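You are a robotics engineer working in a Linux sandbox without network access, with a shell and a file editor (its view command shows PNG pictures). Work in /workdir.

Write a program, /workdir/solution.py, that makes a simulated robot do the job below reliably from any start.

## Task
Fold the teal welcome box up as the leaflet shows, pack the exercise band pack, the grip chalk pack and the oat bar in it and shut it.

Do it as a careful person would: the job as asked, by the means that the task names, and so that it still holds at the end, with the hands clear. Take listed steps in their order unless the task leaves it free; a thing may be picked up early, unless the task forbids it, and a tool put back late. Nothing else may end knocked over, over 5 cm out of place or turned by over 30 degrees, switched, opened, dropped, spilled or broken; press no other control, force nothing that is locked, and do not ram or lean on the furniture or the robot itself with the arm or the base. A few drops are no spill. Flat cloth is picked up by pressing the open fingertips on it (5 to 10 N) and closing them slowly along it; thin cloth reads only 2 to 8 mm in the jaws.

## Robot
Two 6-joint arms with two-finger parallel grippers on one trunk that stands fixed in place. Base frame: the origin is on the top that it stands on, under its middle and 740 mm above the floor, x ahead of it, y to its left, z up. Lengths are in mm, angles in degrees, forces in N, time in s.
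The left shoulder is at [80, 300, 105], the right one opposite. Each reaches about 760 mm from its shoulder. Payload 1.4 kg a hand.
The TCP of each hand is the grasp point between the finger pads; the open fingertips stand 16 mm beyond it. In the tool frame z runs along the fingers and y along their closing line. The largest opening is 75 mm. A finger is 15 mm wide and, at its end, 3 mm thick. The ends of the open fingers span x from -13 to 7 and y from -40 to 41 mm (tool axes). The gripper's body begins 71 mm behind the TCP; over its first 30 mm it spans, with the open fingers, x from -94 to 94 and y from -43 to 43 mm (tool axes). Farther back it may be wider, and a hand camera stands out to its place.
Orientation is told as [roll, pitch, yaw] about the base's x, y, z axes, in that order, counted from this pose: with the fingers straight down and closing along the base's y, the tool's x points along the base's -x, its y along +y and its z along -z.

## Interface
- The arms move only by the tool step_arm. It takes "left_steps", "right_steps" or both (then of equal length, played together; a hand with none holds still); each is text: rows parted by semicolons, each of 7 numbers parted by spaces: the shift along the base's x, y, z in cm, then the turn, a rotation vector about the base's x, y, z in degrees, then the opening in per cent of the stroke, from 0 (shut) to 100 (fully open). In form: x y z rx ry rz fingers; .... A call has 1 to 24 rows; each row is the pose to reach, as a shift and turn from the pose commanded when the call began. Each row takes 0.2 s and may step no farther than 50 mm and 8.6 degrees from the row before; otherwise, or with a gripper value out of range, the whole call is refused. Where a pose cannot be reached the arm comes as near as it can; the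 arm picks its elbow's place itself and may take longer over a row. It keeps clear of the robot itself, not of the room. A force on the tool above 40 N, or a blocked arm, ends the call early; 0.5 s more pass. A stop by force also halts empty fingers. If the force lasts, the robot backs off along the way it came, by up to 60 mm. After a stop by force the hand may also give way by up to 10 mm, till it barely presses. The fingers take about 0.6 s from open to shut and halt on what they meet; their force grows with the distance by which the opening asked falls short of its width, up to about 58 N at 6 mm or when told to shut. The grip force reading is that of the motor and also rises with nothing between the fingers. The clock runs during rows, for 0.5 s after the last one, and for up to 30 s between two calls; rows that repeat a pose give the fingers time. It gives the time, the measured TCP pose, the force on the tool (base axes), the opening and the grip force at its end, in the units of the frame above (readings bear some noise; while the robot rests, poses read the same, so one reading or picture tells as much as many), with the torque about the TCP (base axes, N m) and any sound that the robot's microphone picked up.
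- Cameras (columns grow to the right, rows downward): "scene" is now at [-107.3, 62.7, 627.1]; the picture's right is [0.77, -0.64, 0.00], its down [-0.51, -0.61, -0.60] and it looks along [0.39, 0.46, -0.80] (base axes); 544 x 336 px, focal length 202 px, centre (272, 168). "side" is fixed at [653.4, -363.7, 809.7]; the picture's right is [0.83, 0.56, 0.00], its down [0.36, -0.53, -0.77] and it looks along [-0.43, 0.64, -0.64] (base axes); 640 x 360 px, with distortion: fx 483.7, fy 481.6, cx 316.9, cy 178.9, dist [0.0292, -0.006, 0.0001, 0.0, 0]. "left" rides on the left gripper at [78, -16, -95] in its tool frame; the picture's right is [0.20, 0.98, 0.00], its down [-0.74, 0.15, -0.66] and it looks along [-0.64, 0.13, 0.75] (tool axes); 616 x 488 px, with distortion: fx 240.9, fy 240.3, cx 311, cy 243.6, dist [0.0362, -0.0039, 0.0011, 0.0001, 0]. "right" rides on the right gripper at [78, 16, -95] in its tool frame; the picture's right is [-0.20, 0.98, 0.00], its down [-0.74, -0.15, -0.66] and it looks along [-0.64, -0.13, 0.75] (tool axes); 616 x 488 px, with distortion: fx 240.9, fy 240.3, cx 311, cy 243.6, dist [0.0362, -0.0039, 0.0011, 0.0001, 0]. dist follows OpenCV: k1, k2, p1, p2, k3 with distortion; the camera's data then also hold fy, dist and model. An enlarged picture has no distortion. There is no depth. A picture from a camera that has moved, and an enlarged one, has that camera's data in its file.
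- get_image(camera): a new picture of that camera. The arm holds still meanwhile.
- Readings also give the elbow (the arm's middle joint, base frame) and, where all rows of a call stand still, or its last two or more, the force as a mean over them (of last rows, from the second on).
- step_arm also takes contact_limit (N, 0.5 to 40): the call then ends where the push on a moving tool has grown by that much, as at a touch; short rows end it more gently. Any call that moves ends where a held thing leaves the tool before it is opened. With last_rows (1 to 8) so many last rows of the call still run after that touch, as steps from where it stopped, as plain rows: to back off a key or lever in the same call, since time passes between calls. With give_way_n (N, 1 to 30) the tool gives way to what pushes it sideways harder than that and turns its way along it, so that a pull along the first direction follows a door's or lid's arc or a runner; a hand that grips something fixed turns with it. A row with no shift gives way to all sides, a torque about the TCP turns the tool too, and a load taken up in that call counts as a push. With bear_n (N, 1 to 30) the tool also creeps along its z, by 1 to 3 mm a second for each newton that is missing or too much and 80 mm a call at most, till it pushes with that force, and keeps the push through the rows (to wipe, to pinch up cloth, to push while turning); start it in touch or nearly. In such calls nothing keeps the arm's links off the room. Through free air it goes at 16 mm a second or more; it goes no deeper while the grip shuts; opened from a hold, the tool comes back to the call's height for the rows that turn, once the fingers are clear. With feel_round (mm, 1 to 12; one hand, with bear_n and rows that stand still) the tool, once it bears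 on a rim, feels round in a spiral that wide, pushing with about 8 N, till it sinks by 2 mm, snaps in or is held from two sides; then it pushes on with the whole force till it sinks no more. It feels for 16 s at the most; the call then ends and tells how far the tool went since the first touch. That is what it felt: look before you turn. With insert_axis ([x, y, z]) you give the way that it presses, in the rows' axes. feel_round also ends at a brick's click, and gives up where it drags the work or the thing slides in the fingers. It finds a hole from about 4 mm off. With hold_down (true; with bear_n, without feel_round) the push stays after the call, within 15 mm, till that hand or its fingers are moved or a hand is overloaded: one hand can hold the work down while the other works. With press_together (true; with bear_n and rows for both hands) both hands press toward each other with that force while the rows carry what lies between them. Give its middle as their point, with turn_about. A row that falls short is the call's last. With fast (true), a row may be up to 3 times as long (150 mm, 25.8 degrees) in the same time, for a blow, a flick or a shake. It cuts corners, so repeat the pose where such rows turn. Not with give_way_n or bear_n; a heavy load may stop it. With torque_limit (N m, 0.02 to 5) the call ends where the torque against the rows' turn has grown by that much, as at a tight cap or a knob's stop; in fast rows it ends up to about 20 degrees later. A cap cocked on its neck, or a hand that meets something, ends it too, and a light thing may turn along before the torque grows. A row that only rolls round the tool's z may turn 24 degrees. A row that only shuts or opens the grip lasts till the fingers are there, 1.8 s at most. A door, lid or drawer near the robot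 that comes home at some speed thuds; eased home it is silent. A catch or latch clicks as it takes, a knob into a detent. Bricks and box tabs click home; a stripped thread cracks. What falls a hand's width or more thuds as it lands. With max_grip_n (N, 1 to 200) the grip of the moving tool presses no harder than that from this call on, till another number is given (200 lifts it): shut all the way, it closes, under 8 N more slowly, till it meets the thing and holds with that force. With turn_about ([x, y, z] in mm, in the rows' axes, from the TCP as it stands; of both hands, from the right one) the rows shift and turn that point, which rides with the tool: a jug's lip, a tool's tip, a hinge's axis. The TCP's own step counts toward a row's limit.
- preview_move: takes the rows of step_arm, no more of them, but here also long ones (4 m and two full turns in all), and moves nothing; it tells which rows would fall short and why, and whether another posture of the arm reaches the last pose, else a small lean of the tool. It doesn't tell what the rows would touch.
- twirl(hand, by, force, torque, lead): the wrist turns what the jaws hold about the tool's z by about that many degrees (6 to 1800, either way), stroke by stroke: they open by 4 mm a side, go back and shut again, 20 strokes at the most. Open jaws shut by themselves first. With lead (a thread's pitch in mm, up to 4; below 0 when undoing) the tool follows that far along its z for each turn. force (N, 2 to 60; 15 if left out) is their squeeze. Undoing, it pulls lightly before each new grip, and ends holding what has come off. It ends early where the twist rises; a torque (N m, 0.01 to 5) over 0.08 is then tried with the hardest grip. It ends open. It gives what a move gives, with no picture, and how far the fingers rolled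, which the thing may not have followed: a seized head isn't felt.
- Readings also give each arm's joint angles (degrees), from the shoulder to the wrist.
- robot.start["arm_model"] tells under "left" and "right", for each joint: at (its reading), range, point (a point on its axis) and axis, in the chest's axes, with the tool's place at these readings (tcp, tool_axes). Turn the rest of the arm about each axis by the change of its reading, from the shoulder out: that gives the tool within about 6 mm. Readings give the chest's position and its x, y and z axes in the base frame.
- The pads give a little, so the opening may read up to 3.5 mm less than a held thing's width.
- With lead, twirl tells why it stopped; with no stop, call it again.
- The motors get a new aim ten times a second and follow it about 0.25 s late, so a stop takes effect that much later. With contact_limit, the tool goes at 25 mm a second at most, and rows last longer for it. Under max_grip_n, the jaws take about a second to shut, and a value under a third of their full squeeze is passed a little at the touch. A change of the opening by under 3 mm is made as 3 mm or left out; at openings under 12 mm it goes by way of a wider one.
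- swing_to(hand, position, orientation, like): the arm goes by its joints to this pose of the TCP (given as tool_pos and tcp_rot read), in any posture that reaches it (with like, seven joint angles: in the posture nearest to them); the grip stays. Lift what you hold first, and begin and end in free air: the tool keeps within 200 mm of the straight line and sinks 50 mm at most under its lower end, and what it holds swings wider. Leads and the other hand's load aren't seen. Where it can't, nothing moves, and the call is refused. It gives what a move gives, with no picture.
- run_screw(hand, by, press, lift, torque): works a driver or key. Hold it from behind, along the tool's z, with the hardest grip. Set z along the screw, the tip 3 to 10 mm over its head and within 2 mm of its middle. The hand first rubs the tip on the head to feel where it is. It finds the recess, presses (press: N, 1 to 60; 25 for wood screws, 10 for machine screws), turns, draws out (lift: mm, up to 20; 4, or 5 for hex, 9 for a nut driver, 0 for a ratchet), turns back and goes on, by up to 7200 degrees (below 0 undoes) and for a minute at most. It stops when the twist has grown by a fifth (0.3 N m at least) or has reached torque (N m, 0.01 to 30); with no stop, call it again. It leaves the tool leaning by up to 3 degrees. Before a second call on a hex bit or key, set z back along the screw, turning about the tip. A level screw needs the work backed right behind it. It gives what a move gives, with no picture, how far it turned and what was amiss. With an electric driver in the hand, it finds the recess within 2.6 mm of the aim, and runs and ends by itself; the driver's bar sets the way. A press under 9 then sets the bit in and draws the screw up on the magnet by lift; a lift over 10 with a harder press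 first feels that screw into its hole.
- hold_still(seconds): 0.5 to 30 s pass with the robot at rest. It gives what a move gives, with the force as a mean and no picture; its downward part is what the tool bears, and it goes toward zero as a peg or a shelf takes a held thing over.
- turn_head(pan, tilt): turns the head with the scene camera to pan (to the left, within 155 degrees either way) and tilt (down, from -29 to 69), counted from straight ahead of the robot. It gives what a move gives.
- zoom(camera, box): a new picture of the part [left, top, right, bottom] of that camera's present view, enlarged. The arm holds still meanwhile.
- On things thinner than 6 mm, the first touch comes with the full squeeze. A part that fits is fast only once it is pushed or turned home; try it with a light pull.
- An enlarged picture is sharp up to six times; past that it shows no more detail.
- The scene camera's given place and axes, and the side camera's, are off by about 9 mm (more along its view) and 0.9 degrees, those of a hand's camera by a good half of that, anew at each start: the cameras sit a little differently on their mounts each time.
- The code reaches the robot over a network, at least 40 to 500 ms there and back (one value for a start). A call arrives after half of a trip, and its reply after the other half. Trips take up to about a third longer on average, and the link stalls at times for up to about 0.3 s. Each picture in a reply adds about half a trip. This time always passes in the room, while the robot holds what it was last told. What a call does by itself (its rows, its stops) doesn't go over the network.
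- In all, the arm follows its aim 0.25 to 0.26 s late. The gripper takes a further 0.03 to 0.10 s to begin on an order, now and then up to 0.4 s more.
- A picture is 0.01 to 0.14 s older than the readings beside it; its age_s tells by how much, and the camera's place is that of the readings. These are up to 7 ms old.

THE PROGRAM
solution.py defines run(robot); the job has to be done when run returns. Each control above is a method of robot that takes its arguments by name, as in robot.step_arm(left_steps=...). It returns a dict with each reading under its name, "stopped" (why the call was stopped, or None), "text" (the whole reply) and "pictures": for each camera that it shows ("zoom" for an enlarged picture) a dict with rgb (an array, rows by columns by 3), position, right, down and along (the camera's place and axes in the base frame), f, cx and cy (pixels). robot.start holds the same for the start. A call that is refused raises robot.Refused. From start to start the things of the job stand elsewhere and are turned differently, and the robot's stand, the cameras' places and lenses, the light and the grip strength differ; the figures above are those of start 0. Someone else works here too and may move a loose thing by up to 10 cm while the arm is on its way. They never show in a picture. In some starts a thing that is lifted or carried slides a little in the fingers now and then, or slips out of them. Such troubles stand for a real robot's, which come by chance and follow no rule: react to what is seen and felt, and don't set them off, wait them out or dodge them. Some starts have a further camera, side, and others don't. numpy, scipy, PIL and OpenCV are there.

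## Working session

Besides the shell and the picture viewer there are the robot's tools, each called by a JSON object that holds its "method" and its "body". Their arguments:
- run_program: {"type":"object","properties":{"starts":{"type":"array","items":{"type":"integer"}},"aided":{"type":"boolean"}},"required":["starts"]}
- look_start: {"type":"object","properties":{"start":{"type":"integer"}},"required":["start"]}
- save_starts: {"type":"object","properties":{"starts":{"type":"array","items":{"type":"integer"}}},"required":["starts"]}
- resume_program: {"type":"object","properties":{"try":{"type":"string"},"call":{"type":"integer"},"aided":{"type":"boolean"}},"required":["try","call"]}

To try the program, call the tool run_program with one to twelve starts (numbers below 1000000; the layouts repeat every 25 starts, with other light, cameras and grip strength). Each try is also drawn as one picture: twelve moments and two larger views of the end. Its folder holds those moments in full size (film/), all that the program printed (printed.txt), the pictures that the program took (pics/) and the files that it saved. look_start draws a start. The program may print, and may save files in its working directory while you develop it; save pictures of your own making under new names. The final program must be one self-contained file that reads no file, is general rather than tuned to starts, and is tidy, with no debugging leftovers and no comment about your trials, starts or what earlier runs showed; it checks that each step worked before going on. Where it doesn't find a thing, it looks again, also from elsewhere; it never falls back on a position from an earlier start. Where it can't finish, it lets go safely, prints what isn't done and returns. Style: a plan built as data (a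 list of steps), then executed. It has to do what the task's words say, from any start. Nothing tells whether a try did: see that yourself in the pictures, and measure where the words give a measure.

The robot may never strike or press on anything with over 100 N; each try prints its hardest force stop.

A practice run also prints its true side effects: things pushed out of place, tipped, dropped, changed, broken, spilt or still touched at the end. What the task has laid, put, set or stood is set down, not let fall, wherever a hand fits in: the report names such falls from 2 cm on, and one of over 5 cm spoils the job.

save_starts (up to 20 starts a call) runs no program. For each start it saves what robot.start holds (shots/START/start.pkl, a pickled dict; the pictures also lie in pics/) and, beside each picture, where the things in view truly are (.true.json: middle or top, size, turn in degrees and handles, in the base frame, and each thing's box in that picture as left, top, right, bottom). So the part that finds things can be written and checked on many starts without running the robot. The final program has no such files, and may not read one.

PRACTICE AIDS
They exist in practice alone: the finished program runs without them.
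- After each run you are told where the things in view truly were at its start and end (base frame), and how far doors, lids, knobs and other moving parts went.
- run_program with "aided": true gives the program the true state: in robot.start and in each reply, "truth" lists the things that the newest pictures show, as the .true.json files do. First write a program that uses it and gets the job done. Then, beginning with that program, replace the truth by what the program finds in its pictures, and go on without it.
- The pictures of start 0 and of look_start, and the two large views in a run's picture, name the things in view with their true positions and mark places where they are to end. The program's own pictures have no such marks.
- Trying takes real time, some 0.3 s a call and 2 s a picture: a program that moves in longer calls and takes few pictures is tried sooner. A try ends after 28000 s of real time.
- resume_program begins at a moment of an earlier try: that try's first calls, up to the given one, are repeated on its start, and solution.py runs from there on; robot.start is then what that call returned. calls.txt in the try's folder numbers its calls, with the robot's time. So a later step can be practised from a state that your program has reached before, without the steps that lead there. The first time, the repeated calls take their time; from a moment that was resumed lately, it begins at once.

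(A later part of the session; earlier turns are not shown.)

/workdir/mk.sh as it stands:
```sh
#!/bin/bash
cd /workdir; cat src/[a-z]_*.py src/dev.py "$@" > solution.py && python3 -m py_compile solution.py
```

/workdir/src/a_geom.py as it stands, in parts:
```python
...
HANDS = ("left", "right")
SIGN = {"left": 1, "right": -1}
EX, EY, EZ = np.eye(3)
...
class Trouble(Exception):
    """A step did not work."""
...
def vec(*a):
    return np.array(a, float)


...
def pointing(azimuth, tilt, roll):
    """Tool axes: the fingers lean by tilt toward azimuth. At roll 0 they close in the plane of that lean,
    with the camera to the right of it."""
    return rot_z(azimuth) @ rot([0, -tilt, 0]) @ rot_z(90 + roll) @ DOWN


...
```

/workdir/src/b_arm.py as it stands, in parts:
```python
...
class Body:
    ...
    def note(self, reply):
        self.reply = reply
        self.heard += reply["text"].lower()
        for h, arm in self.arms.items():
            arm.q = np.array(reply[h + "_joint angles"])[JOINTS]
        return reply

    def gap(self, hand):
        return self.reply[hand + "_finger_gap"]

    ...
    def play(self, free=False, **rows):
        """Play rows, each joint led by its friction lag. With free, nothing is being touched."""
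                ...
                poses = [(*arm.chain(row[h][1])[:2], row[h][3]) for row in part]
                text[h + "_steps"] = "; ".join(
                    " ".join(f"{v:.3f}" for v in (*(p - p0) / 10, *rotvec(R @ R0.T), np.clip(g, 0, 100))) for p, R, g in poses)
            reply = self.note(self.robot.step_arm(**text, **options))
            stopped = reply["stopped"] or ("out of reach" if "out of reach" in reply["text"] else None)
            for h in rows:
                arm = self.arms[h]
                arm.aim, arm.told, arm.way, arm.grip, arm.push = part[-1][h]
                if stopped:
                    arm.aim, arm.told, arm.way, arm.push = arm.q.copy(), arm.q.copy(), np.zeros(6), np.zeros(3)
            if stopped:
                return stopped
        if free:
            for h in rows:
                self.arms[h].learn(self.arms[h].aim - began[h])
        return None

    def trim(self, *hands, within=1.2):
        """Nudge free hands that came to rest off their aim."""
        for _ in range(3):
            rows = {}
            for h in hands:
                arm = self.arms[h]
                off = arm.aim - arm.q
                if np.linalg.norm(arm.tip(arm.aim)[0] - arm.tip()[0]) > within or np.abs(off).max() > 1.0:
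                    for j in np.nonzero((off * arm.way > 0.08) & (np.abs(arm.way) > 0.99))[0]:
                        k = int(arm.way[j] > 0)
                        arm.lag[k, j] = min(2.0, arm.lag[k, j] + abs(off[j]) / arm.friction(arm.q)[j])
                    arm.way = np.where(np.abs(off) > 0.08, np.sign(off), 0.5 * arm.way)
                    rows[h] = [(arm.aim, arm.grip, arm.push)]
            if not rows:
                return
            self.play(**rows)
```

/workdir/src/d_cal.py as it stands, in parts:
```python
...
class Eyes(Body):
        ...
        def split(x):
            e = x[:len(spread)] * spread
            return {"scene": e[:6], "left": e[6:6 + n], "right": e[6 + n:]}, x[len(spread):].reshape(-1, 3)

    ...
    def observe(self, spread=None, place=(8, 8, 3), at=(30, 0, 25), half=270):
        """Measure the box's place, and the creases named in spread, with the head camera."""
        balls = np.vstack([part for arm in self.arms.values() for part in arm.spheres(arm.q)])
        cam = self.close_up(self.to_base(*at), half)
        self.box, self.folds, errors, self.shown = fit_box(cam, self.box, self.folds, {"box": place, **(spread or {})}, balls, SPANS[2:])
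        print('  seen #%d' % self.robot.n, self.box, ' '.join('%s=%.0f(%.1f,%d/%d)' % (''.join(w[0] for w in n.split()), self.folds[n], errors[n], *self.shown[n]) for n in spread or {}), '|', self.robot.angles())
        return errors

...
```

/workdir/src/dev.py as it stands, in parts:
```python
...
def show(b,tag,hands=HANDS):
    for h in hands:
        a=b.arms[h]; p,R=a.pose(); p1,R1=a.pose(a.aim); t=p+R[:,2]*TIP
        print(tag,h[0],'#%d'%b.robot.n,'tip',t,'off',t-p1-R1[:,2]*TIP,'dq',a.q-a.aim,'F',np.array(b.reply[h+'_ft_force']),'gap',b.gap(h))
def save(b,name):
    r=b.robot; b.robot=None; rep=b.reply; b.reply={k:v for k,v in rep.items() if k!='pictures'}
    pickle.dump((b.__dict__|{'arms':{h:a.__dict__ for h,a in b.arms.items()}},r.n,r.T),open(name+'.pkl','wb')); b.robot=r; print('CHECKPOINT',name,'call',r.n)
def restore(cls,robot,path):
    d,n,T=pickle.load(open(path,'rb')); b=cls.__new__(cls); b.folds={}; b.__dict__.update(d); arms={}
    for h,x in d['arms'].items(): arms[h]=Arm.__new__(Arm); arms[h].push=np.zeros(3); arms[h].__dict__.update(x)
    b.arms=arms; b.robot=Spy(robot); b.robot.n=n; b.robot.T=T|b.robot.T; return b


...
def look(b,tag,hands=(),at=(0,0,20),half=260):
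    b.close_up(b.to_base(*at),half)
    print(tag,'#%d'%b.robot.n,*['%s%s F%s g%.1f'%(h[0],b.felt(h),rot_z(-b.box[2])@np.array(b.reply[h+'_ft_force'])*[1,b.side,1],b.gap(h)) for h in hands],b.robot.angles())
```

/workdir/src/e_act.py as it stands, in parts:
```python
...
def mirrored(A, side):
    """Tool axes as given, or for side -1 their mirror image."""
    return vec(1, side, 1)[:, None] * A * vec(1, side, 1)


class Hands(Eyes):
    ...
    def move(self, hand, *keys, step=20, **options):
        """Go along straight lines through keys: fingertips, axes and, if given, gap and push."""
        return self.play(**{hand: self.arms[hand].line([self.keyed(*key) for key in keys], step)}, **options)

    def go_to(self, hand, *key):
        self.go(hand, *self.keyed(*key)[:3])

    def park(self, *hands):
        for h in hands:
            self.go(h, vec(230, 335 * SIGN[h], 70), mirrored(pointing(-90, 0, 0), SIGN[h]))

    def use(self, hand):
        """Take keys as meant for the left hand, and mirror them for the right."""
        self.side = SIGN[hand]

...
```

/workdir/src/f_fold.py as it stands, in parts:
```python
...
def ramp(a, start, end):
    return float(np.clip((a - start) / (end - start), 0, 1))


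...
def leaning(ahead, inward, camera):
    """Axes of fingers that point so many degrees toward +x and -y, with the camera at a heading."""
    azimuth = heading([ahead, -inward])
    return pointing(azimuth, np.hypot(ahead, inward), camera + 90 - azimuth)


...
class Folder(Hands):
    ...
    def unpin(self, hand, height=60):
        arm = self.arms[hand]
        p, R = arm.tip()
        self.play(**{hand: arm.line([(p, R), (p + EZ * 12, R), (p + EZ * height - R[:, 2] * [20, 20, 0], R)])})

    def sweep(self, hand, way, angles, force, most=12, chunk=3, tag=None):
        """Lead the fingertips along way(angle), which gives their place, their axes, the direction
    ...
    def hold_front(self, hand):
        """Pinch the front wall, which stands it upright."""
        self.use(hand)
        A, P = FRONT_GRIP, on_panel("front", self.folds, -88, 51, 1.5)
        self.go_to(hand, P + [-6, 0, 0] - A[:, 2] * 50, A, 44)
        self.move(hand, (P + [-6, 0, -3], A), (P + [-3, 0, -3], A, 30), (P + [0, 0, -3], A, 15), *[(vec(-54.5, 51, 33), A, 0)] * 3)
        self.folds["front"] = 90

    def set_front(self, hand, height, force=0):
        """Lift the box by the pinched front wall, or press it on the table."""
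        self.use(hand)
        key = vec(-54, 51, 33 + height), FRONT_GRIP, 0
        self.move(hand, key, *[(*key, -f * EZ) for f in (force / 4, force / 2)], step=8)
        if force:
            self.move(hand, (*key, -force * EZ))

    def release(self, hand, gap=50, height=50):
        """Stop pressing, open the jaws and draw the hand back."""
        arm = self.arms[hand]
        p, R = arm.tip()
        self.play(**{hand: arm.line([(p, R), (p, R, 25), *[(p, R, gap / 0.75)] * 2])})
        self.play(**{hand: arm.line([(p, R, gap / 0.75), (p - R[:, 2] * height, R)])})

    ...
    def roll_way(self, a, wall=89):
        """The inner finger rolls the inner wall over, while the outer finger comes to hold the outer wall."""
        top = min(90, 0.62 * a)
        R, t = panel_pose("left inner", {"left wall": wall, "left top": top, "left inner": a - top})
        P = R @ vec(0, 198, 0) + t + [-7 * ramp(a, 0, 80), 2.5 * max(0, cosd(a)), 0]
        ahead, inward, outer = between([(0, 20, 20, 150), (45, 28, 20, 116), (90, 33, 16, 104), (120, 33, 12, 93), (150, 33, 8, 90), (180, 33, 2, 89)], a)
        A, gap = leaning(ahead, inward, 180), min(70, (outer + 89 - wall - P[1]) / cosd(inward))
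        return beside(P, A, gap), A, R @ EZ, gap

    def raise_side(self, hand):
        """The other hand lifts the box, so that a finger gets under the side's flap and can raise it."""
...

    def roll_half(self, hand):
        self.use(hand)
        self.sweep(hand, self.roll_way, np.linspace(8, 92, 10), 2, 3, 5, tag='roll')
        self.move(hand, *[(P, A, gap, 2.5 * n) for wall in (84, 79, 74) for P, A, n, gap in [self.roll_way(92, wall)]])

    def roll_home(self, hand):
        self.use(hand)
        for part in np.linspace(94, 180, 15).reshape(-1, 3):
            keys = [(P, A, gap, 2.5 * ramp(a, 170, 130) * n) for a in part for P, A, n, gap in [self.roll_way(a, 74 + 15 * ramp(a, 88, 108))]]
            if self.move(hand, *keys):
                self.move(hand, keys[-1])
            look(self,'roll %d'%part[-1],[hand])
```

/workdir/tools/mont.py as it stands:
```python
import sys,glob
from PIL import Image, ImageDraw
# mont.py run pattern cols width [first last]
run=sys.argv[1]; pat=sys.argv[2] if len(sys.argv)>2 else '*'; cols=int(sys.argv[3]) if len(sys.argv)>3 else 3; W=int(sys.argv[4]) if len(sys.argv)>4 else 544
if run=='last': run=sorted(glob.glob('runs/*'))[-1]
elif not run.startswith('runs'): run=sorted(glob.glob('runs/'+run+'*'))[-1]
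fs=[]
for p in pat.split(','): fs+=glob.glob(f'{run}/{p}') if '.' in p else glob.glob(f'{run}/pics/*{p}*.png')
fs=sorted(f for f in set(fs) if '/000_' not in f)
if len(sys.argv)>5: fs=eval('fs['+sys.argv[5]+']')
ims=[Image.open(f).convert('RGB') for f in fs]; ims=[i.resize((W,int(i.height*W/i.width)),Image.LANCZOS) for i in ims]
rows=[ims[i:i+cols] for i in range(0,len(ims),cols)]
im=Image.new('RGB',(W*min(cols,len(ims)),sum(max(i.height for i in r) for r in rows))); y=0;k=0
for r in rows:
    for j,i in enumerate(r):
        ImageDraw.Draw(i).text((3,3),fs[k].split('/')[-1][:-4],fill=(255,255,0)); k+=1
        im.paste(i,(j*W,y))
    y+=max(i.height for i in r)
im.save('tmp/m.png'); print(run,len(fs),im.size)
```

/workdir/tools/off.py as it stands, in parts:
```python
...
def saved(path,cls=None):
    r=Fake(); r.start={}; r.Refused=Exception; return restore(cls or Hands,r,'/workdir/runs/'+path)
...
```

View /workdir/tmp/m.png

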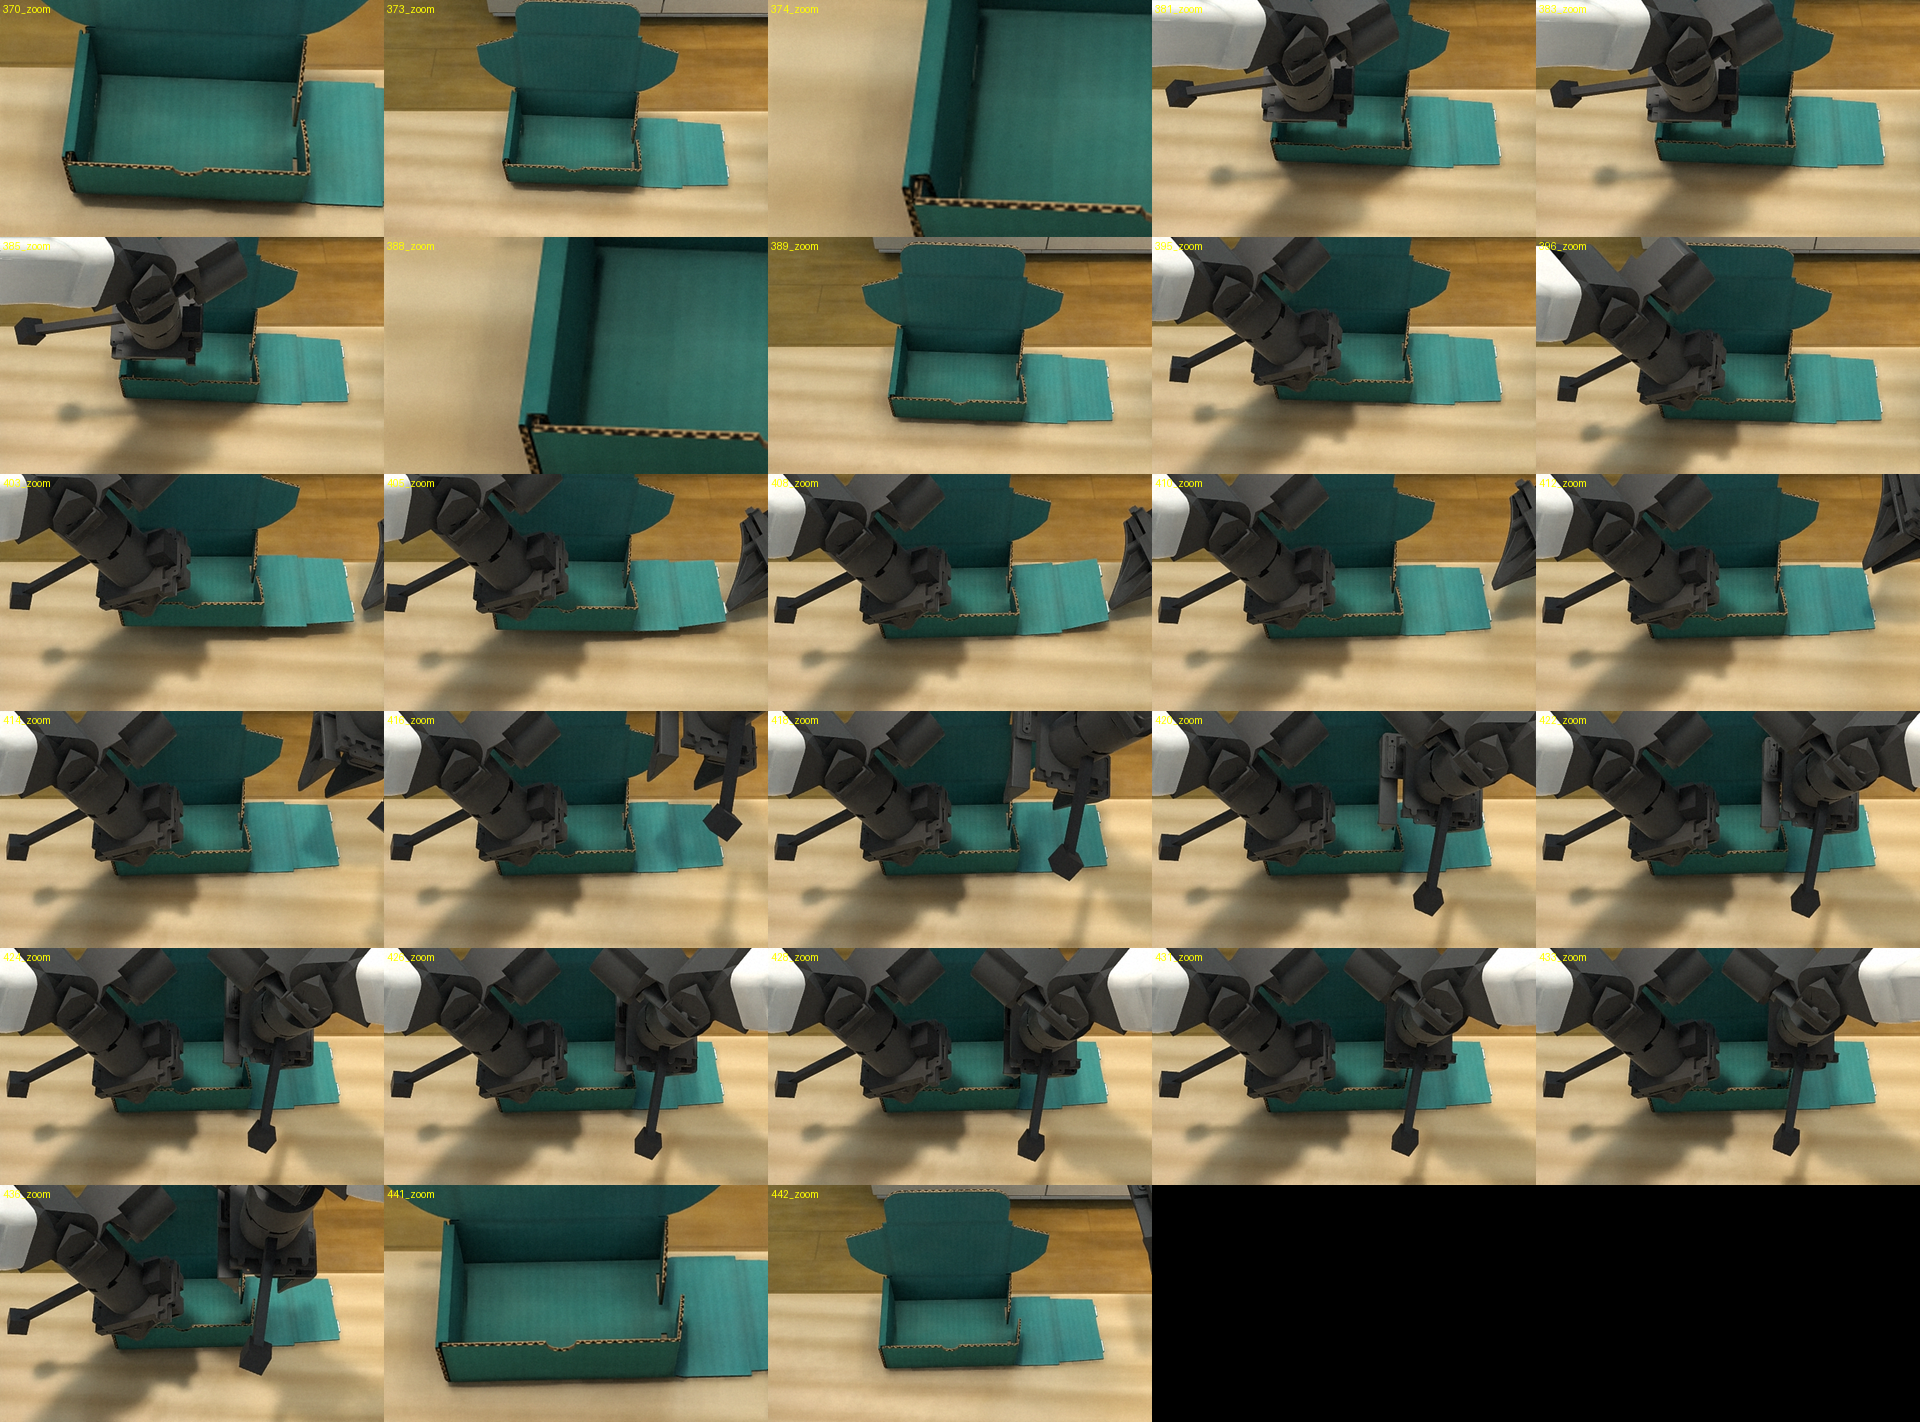

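```bash
cd /workdir; python3 - <<'E'
import pickle,re
exec(open('/workdir/tools/off.py').read())
for f in ('047_start0/side1.pkl','049_start0/side2.pkl'):
    b=saved(f,Folder)
    print(set(l for l in b.heard.split('\n') if any(w in l for w in ('stopped','out of reach','heard','command'))))
print(b.reply.keys()); print(b.reply['text'])
E
sed -n 300,322p runs/047_start0/calls.txt | cut -c1-200; grep -h "STOP" runs/*/printed.txt | cut -c10-140 | sed 's/[0-9]\+/N/g' | sort | uniq -c
```

```text
{'stopped in row 3 (left hand): the held thing left the tool; the commanded pose is now the measured oneclock: 489.9'}
{'heard: click, clickclock: 519.3', 'right hand out of reach, approached as far as the arm can: row 9 (row 9: joint 4 at its end (1 is at the shoulder); short by 24.0 mm and 3.0 degrees)', 'stopped in row 3 (left hand): the held thing left the tool; the commanded pose is now the measured oneclock: 489.9'}
dict_keys(['stopped', 'text', 'clock', 'left_tool_pos', 'left_tcp_rot', 'left_ft_force', 'left_wrist_torque', 'left_finger_gap', 'left_finger_force', 'left_joint angles', 'left_elbow', 'right_tool_pos', 'right_tcp_rot', 'right_ft_force', 'right_wrist_torque', 'right_finger_gap', 'right_finger_force', 'right_joint angles', 'right_elbow', "left joints allow a turn about the tool's z of", 'chest position', 'chest axes', 'head pan, tilt', 'truth'])
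clock: 580.4
left_tool_pos: [224.6, 333.1, 86.3]
left_tcp_rot: [0.6, 3.5, 1.0]
left_ft_force: [-0.1, -0.9, 2.0]
left_wrist_torque: [-0.06, 0.02, -0.06]
left_finger_gap: 44.5
left_finger_force: 0.0
left_joint angles: [-8.5, -9.5, 0.0, 122.8, 70.0, 91.0, -7.4]
left_elbow: [37.0, 296.9, 365.0]
right_tool_pos: [261.0, -239.9, 178.9]
right_tcp_rot: [-8.0, -3.4, 2.9]
right_ft_force: [2.7, 0.9, 1.7]
right_wrist_torque: [-0.03, -0.07, -0.07]
right_finger_gap: 45.1
right_finger_force: 0.0
right_joint angles: [20.0, -4.2, 0.0, 96.2, 87.1, 98.7, 17.2]
right_elbow: [61.0, -300.0, 368.2]
left joints allow a turn about the tool's z of: [120.0, -130.0]
chest position: [-0.1, 0.0, 105.1]
chest axes: [[1.0, 0.0, 0.0], [0.0, 1.0, 0.0], [0.0, 0.0, 1.0]]
head pan, tilt: [-0.5, 57.6]
300 481.0 s zoom
301 482.3 s step_arm
302 482.4 s zoom
303 483.6 s step_arm
304 483.8 s zoom
305 485.1 s step_arm
306 485.2 s zoom
307 486.5 s step_arm
308 486.6 s zoom
309 489.1 s step_arm
310 489.9 s step_arm
311 490.1 s zoom
312 491.3 s step_arm
313 491.4 s zoom
314 493.3 s step_arm
315 494.7 s step_arm
316 494.8 s zoom
317 497.5 s step_arm
318 499.3 s step_arm
319 500.8 s step_arm
320 506.6 s step_arm
321 506.7 s zoom
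      2  N stopped in row N (left hand): the force on the tool passed its limit at N N (the readings
      2  N stopped in row N (left hand): the held thing left the tool; the commanded pose is now the 
      1  N stopped in row N (right hand): the arm was blocked (hand on something outside); the comman
      1  N stopped in row N (right hand): the force on the tool passed its limit at N N (the readin
      4  N stopped in row N (right hand): the force on the tool passed its limit at N N (the reading
      6  N stopped in row N (right hand): the force on the tool passed its limit at N N (the readings are from after the stop); the comm
      1  N stopped in row N (right hand): the force on the tool passed its limit at N N (the readings are from after the stop); the comma
```

```bash
cd /workdir; python3 - <<'E'
s=open('/workdir/src/b_arm.py').read()
s=s.replace('''            if stopped:
                return stopped
        if free:''','''            if reply["stopped"]:
                self.regain([h for h in HANDS if h not in rows])
            if stopped:
                return stopped
        if free:''')
s=s.replace('''    def trim(self''','''    def regain(self, hands):
        """A stop sets the command of an idle hand, too, to where it is: give it back its push."""
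        for h in hands:
            arm = self.arms[h]
            arm.told, arm.way = arm.q.copy(), np.zeros(6)
            push, arm.push = arm.push, np.zeros(3)
            if np.linalg.norm(push) > 0.5:
                self.play(**{h: [(arm.aim, arm.grip, push * part) for part in (0.4, 0.7, 1)]})

    def anchor(self, hand):
        """Command a free hand to where it is, so that no error of the relative steps is carried along."""
        arm = self.arms[hand]
        q = arm.q.copy()
        try:
            self.note(self.robot.swing_to(hand=hand, position=list(self.reply[hand + "_tool_pos"]),
                                          orientation=list(self.reply[hand + "_tcp_rot"]), like=list(self.reply[hand + "_joint angles"])))
        except self.robot.Refused:
            return
        arm.aim, arm.told, arm.way = q, q.copy(), np.zeros(6)

    def trim(self''')
open('/workdir/src/b_arm.py','w').write(s)
s=open('/workdir/src/e_act.py').read()
s=s.replace('''mirrored(pointing(-90, 0, 0), SIGN[h]))
''','''mirrored(pointing(-90, 0, 0), SIGN[h]))
            if np.abs(self.arms[h].q - self.arms[h].aim).max() > 1.2:
                print('ANCHOR',h,self.arms[h].q - self.arms[h].aim)
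                self.anchor(h)
''')
open('/workdir/src/e_act.py','w').write(s)
s=open('/workdir/src/f_fold.py').read()
i=s.index("    def roll_half")
s=s[:i]+'''    def roll_half(self, hand):
        self.use(hand)
        self.sweep(hand, self.roll_way, np.linspace(8, 92, 10), 2, 3, 5, tag='roll')

    def ease_side(self, hand):
        """Let the outer wall lean out a little, so that the back wall can pass its edge."""
        self.use(hand)
        self.move(hand, *[(P, A, gap, 2.5 * n) for wall in (84, 79, 74) for P, A, n, gap in [self.roll_way(92, wall)]])

    def roll_home(self, hand, wall=89):
        self.use(hand)
        for part in np.linspace(94, 180, 15).reshape(-1, 5):
            keys = [(P, A, gap, 2.5 * ramp(a, 170, 130) * n) for a in part for P, A, n, gap in [self.roll_way(a, wall + (89 - wall) * ramp(a, 88, 108))]]
            if self.move(hand, *keys):
                self.move(hand, keys[-1])
            look(self,'roll %d'%part[-1],[hand])
        self.move(hand, *[(*keys[-1][:2], 0)] * 2)
        self.folds.update({hand + " wall": 90, hand + " top": 85, hand + " inner": 95})
        self.release(hand, 40, 65)

    def press_side(self, hand):
        """Press on the top of a side wall, which drives its tabs home and squares the box."""
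        self.use(hand)
        A = leaning(22, 0, 90)
        self.go_to(hand, vec(-12, 83, 90), A, 0)
        self.move(hand, (vec(0, 83, 70), A))
        self.trim(hand)
        for force in (4, 9, 15):
            self.move(hand, (vec(0, 83, 61), A, 0, -force * EZ), step=5)
        look(self,'press',[hand])
        self.unpin(hand, 35)
'''
open('/workdir/src/f_fold.py','w').write(s)
E
cat > exp/e20.py <<'E'
def run(robot):
    b=restore(Folder,robot,'/workdir/runs/047_start0/pressed.pkl')
    h='left'; o='right'
    b.roll_home(h,74); b.release(o,50,70); b.park(o); b.press_side(h); b.park(h)
    b.anchor('left'); print(b.reply['text'][:200]); b.park(h); show(b,'anch')
    b.folds.update({'front':88,'back':88,'lid':0}); b.observe({'front':3,'back':3,'lid':3}); save(b,'side1')
    h='right'; o='left'
    b.hold_front(o); b.set_front(o,0,6); b.observe({'front':3,'back':3})
    b.raise_side(h); b.roll_half(h); b.roll_home(h); b.release(o,44,70); b.park(o); b.press_side(h); b.park(h)
    look(b,'end',half=150)
    b.observe({'front':3,'back':3,'lid':3}); save(b,'side2')
E
./mk.sh exp/e20.py
```

```text
(no output)
```

{"method": "resume_program", "body": {"try": "047_start0", "call": 300, "aided": true}}

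```text
start 0: the program ran to its end; ended at 588 s after 79 calls; force stops 0; side effects: welcome right inner is still touched; picture: runs/050_start0/film.png
truly, at the start (base frame, mm): teal welcome box middle [217.0, 220.0, 2.0], turned 87.0 degrees; exercise band pack middle [54.0, 572.0, 17.0], turned 91.0 degrees; teal welcome box inside top [213.0, 220.0, 3.0], turned 87.0 degrees; grip chalk pack middle [143.0, 567.0, 17.0], turned 87.0 degrees; oat bar middle [228.0, 563.0, 16.0], turned 84.0 degrees; teal welcome box right front ear middle [304.0, 323.0, 2.0], turned to -0.0 degrees (shut 90.0, open 0.0); teal welcome box front wall middle [299.0, 215.0, 2.0], turned to 0.0 degrees (shut 90.0, open 0.0); teal welcome box right outer wall middle [223.0, 337.0, 2.0], turned to -0.0 degrees (shut 90.0, open 0.0); teal welcome box right wall top middle [225.0, 369.0, 2.0], turned to 0.0 degrees (shut 90.0, open 0.0); teal welcome box right inner wall middle [227.0, 401.0, 2.0], turned to 0.0 degrees (shut 90.0, open 0.0); teal welcome box left front ear middle [292.0, 106.0, 2.0], turned to -0.0 degrees (shut 90.0, open 0.0); teal welcome box right back ear middle [141.0, 333.0, 2.0], turned to 0.0 degrees (shut 90.0, open 0.0); teal welcome box left outer wall middle [210.0, 102.0, 2.0], turned to -0.0 degrees (shut 90.0, open 0.0); teal welcome box back wall middle [133.0, 225.0, 2.0], turned to -0.0 degrees (shut 90.0, open 0.0); teal welcome box left wall top middle [208.0, 70.0, 2.0], turned to 0.0 degrees (shut 90.0, open 0.0); teal welcome box left inner wall middle [206.0, 38.0, 2.0], turned to 0.0 degrees (shut 90.0, open 0.0)
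truly, at the end (base frame, mm): teal welcome box middle [275.0, -178.0, 7.0], turned -91.0 degrees; exercise band pack middle [54.0, 572.0, 17.0], turned 91.0 degrees; teal welcome box inside top [280.0, -178.0, 8.0], turned -91.0 degrees; oat bar middle [228.0, 563.0, 16.0], turned 84.0 degrees; teal welcome box right inner wall middle [276.0, -329.0, 40.0], turned to 37.7 degrees (shut 90.0, open 0.0); teal welcome box right front ear middle [246.0, -263.0, 37.0], turned to 89.2 degrees (shut 90.0, open 0.0); teal welcome box right wall top middle [273.0, -327.0, 9.0], turned to 51.5 degrees (shut 90.0, open 0.0); teal welcome box right outer wall middle [273.0, -296.0, 7.0], turned to -0.0 degrees (shut 90.0, open 0.0); teal welcome box right back ear middle [307.0, -264.0, 32.0], turned to 89.4 degrees (shut 90.0, open 0.0); teal welcome box right lid wing middle [341.0, -278.0, 112.0], turned to -0.1 degrees (shut 90.0, open 0.0); teal welcome box front wall middle [225.0, -177.0, 40.0], turned to 90.6 degrees (shut 90.0, open 0.0); teal welcome box back wall middle [332.0, -179.0, 31.0], turned to 88.9 degrees (shut 90.0, open 0.0); teal welcome box lid middle [343.0, -179.0, 111.0], turned to -1.5 degrees (shut 90.0, open 0.0); teal welcome box tuck flap middle [353.0, -180.0, 188.0], turned to 0.4 degrees (shut 90.0, open 0.0); teal welcome box left front ear middle [250.0, -92.0, 36.0], turned to 89.5 degrees (shut 90.0, open 0.0); teal welcome box left inner wall middle [280.0, -97.0, 36.0], turned to 91.8 degrees (shut 90.0, open 0.0)
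truly, parts that move: teal welcome box right front ear turns from 90 (shut) to 0 (open) degrees: -0 at the start, -0 to 92.7 on the way, 89.2 at the end; teal welcome box front wall turns from 90 (shut) to 0 (open) degrees: 0 at the start, 0 to 90.9 on the way, 90.6 at the end; teal welcome box right outer wall turns from 90 (shut) to 0 (open) degrees: -0 at the start, -0.3 to 90.5 on the way, -0 at the end; teal welcome box right wall top turns from 90 (shut) to 0 (open) degrees: 0 at the start, 0 to 98.1 on the way, 51.5 at the end; teal welcome box right inner wall turns from 90 (shut) to 0 (open) degrees: 0 at the start, 0 to 70.3 on the way, 37.7 at the end; teal welcome box left front ear turns from 90 (shut) to 0 (open) degrees: -0 at the start, -0 to 102.1 on the way, 89.5 at the end; teal welcome box right back ear turns from 90 (shut) to 0 (open) degrees: 0 at the start, 0 to 96.9 on the way, 89.4 at the end; teal welcome box left outer wall turns from 90 (shut) to 0 (open) degrees: -0 at the start, -0 to 90.5 on the way, 89.5 at the end
fe=90 liw=92 low=90 lwt=88 rbe?=96 rfe?=93
under #338 r[-18.9 196.2   5.7] F[ 2.   1.1 -1.9] g0.0 box 278,0,25 y-1 t1 bw=88 fw=90 lbe=90 lfe=90 liw=92 low=90 lwt=88 rbe?=96 rfe=93
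down #341 r[-15.2 195.7   4.2] F[ 2.5  3.2 -1. ] g0.0 box 279,0,2 y-1 t0 bw=88 fw=90 lbe=90 lfe=90 liw=92 low=90 lwt=88 rbe?=96 rfe=93 riw=3 row=6 rwt=3
rise 28 f1.2 lag-4.3 #343 r[-15.6 186.5  46.7] F[ 0.1  0.2 -2. ] g0.0 box 279,0,2 y-1 t0 bw=88 fw=90 lbe=90 lfe=90 liw=92 low=90 lwt=88 rbe=96 rfe=93 riw=9 row=19 rwt=10
rise 49 f0.3 lag-2.8 #345 r[-11.9 169.6  78.4] F[ 0.5  2.8 -1.1] g12.5 box 279,0,2 y-1 t0 bw=88 fw=90 lbe=90 lfe=90 liw=92 low=90 lwt=88 rbe?=96 rfe=93 riw=9 row=40 rwt=10
rise 70 f0.0 lag1.7 #347 r[ -8.1 147.2  94.5] F[-0.7  1.8 -2. ] g35.2 box 279,0,2 y0 t0 bw?=88 fw=90 lbe=90 lfe=90 liw=92 low=90 lwt=88 rbe=96 rfe=93 riw=7 row=60 rwt=8
rise 92 f0.3 lag1.2 #349 r[  2.7 117.9 100.7] F[-1.2  3.3 -0.6] g61.1 box 279,0,2 y0 t0 bw?=88 fw=90 lbe=90 lfe=90 liw=92 low=90 lwt=88 rbe=96 rfe=93 riw=6 row=85 rwt=6
roll 45 f2.0 lag-0.0 #351 r[-1.3 84.  91.5] F[0.7 1.7 3. ] g60.8 box 279,0,2 y0 t0 bw?=88 fw=90 lbe=90 lfe=90 liw=92 low=90 lwt=88 rbe=96 rfe=93 riw=14 row=90 rwt=28
roll 92 f2.0 lag0.7 #353 r[-3.6 67.4 56. ] F[ 0.9 -0.3  2.9] g65.9 box 279,0,2 y0 t0 bw?=88 fw=90 lbe=90 lfe=90 liw=92 low=90 lwt=88 rbe=96 rfe=93 riw=12 row=90 rwt=77
roll 118 #355 r[-4.1 64.3 38.9] F[-1.7  2.7  1.8] g52.8 box 279,0,2 y0 t0 bw?=88 fw=90 lbe=90 lfe=90 liw=92 low=90 lwt=88 rbe=97 rfe=93 riw=29 row=86 rwt=88
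roll 149 #357 r[-4.9 73.9 21.2] F[ 0.6 -0.3  2.2] g33.3 box 280,0,2 y0 t0 bw=89 fw=90 lbe=90 lfe=90 liw=92 low=90 lwt=88 rbe=90 rfe=90 riw=53 row=89 rwt=98
roll 180 #359 r[-4.6 76.9 20.8] F[0.3 6.4 1.1] g21.4 box 279,0,1 y0 t0 bw=89 fw=90 lbe=90 lfe=90 liw=92 low=90 lwt=88 rbe=89 rfe=89 riw=66 row=89 rwt=95
  TEXT 372 the right forearm leant on something, up to 6 N
  TEXT 373 the right forearm leant on something, up to 11 N
press #374 r[ 2.8 87.3 56.7] F[ 0.3  6.  11.5] g2.2 box 172,-22,7 y76 t6 bw=89 fw=91 lbe?=90 lfe=90 liw=92 low?=90 lwt?=88 rbe=89 rfe=89 riw=59 rwt=65
  TEXT 375 the right forearm leant on something, up to 11 N
ANCHOR right [-0.   0.5  1.1  1.5 -1.   1.2]
end #378 box 275,-178,7 y-1 t5 bw=89 fw=91 lbe?=90 lfe=90 liw=92 low?=90 lwt?=88 rbe=89 rfe=89 riw=38 rwt=52
  seen #379 [280.7  -5.8  -2.3] f=89(2.9,1/89) b=88(1.5,0/2) l=-1(2.5,0/4) | box 275,-178,7 y-1 t5 bw=89 fw=91 lbe?=90 lfe=90 liw=92 low?=90 lwt?=88 rbe=89 rfe=89 riw=38 rwt=52
CHECKPOINT side2 call 379
```

```bash
cd /workdir; head -22 runs/050_start0/printed.txt | cut -c1-220; python3 tools/mont.py 050 zoom 5 384
```

```text
roll 118 #302 l[-5.1 64.  37.8] F[-0.6  1.5  2.5] g52.2 box 276,-1,2 y-3 t0 bw=85 fw=84 lbe=93 lfe=102 liw=40 low=90 lwt=77 l=4 rbe=96 rfe=93
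roll 149 #304 l[-5.  73.7 22. ] F[ 0.9 -0.4  2.6] g32.6 box 276,-1,2 y-3 t0 bw=85 fw=84 lbe=89 lfe=90 liw=58 low=88 lwt=92 l=4 rbe=96 rfe=93
roll 180 #306 l[-5.3 83.1 19.4] F[-0.4  0.9  2.4] g9.0 box 276,-1,2 y-3 t0 bw=85 fw=84 lbe=90 lfe=90 liw=109 low=90 lwt=71 l=4 rbe=96 rfe=93
  SOUND 318 heard: click, click
press #321 l[-2.2 77.7 60. ] F[-1.  -1.6 20.4] g0.0 box 276,-1,2 y-3 t0 bw=88 fw=88 lbe=90 lfe=90 liw=92 low=90 lwt=89 rbe=96 rfe=93
clock: 518.9
left_tool_pos: [231.1, 332.7, 84.2]
left_tcp_rot: [-0.3, 2.3, 0.2]
left_ft_force: [-0.3, 0.2, 0.3]
left_wrist_torque: [-0.01, -0.01, -0.01]
left_finger_gap: 0.0
left_finger_force: 43.7
le
anch l #325 tip [232.1 335.9  68.3] off [ 2.1  1.  -1.7] dq [-0.1  0.2  0.2 -0.7  0.1 -0.1] F [-0.6 -0.8 -1.4] gap 0.0
anch r #325 tip [ 224.7 -329.2   69.1] off [-5.3  5.8 -0.9] dq [ 0.3 -0.1  0.5  0.8 -1.   1.5] F [ 1.7 -1.1  0.4] gap 50.2
  seen #326 [272.2  -3.4  -3.6] f=88(0.3,69/71) b=89(0.5,2/4) l=-0(0.7,2/4) | box 276,-1,2 y-3 t0 bw?=88 fw?=88 lbe?=89 lfe=89 liw=92 low=90 lwt=88 rbe=96 rfe=93
CHECKPOINT side1 call 326
  seen #331 [272.   -4.2  -3. ] f=90(0.4,63/65) b=89(0.1,0/4) | box 275,-2,2 y-2 t0 bw=88 fw=90 lbe=89 lfe=90 liw=92 low=90 lwt=88 rbe=96 rfe=93
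before #336 r[-18.7 226.6   4.7] F[ 0.3  0.7 -1.6] g0.0 box 278,0,25 y-1 t1 bw=88 fw=90 lbe=90 lfe=90 liw=92 low=90 lwt=88 rbe?=96 rfe?=93
under #338 r[-18.9 196.2   5.7] F[ 2.   1.1 -1.9] g0.0 box 278,0,25 y-1 t1 bw=88 fw=90 lbe=90 lfe=90 liw=92 low=90 lwt=88 rbe?=96 rfe=93
down #341 r[-15.2 195.7   4.2] F[ 2.5  3.2 -1. ] g0.0 box 279,0,2 y-1 t0 bw=88 fw=90 lbe=90 lfe=90 liw=92 low=90 lwt=88 rbe?=96 rfe=93 riw=3 row=6 rwt=3
rise 28 f1.2 lag-4.3 #343 r[-15.6 186.5  46.7] F[ 0.1  0.2 -2. ] g0.0 box 279,0,2 y-1 t0 bw=88 fw=90 lbe=90 lfe=90 liw=92 low=90 lwt=88 rbe=96 rfe=93 riw=9 row=19 rwt=10
runs/050_start0 22 (1920, 1185)
```

View /workdir/tmp/m.png

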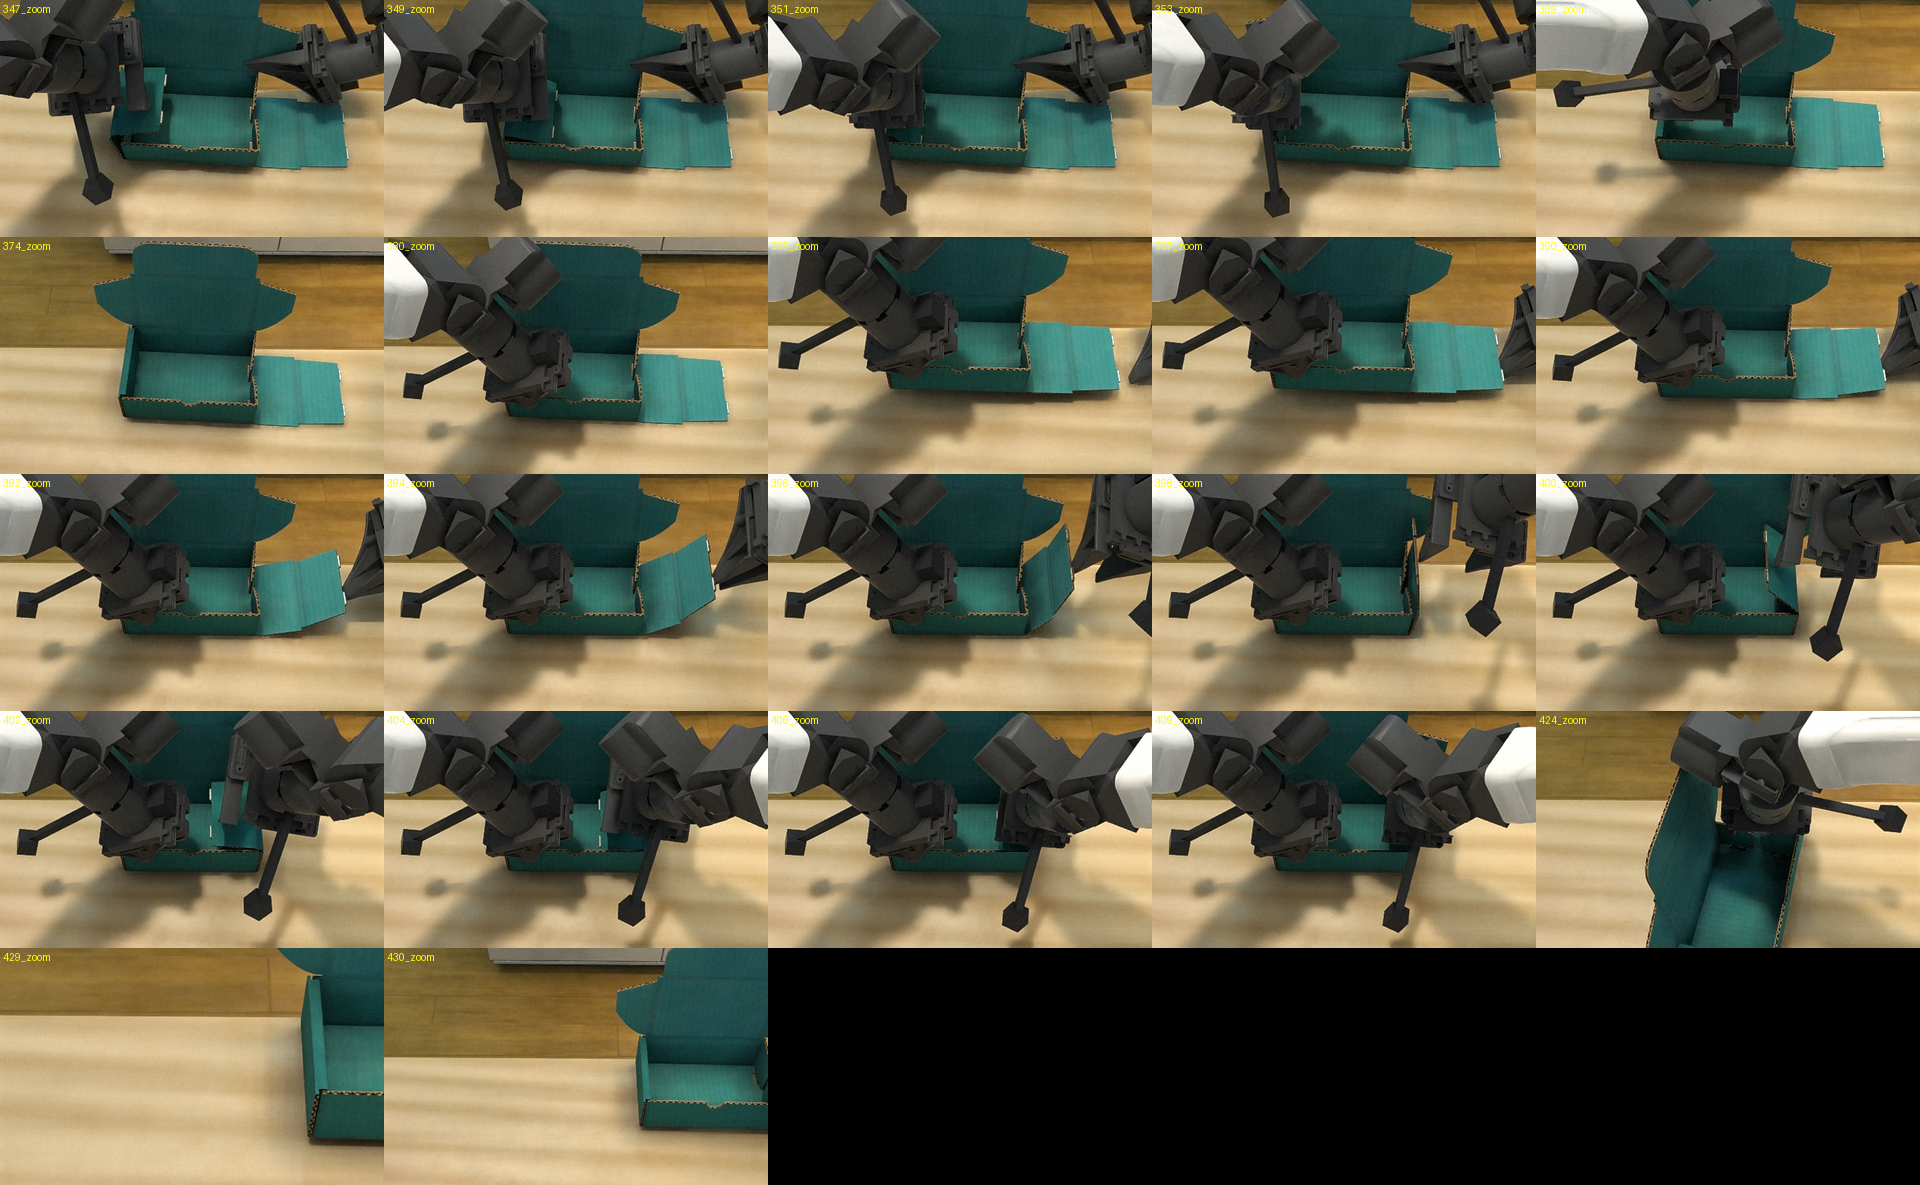

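```bash
cd /workdir
python3 - <<'E'
s=open('/workdir/src/f_fold.py').read()
s=s.replace("R @ vec(0, 198, 0) + t + [-7","R @ vec(0, 198 + 6 * ramp(a, 60, 140), 0) + t + [-7")
s=s.replace("(120, 33, 12, 93), (150, 33, 8, 90), (180, 33, 2, 89)]","(120, 33, 10, 93), (148, 33, 0, 90), (158, 33, 1, 89), (172, 33, 8, 89), (180, 33, 5, 89)]")
s=s.replace('''        for part in np.linspace(94, 180, 15).reshape(-1, 5):''','''        for part in np.linspace(94, 180, 18).reshape(-1, 3):''')
s=s.replace('''        self.move(hand, *[(*keys[-1][:2], 0)] * 2)
''','''        for inward in (0, 10, 0, 12, 0):
            self.move(hand, *[(vec(-7, 85, 10), leaning(33, inward, 180), 0)] * 2)
            look(self,'squeeze %d'%inward,[hand])
            if self.gap(hand) < 11 and not inward:
                break
        else:
            raise Trouble("the side wall does not go home")
''')
open('/workdir/src/f_fold.py','w').write(s)
E
cat > exp/e20.py <<'E'
def run(robot):
    b=restore(Folder,robot,'/workdir/runs/050_start0/side1.pkl')
    h='right'; o='left'
    b.hold_front(o); b.set_front(o,0,6); b.observe({'front':3,'back':3})
    b.raise_side(h); b.roll_half(h); save(b,'half'); b.roll_home(h); b.release(o,44,70); b.park(o); b.press_side(h); b.park(h)
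    look(b,'end',half=150)
    b.observe({'front':3,'back':3,'lid':3}); save(b,'side2')
E
./mk.sh exp/e20.py
```

```text
(no output)
```

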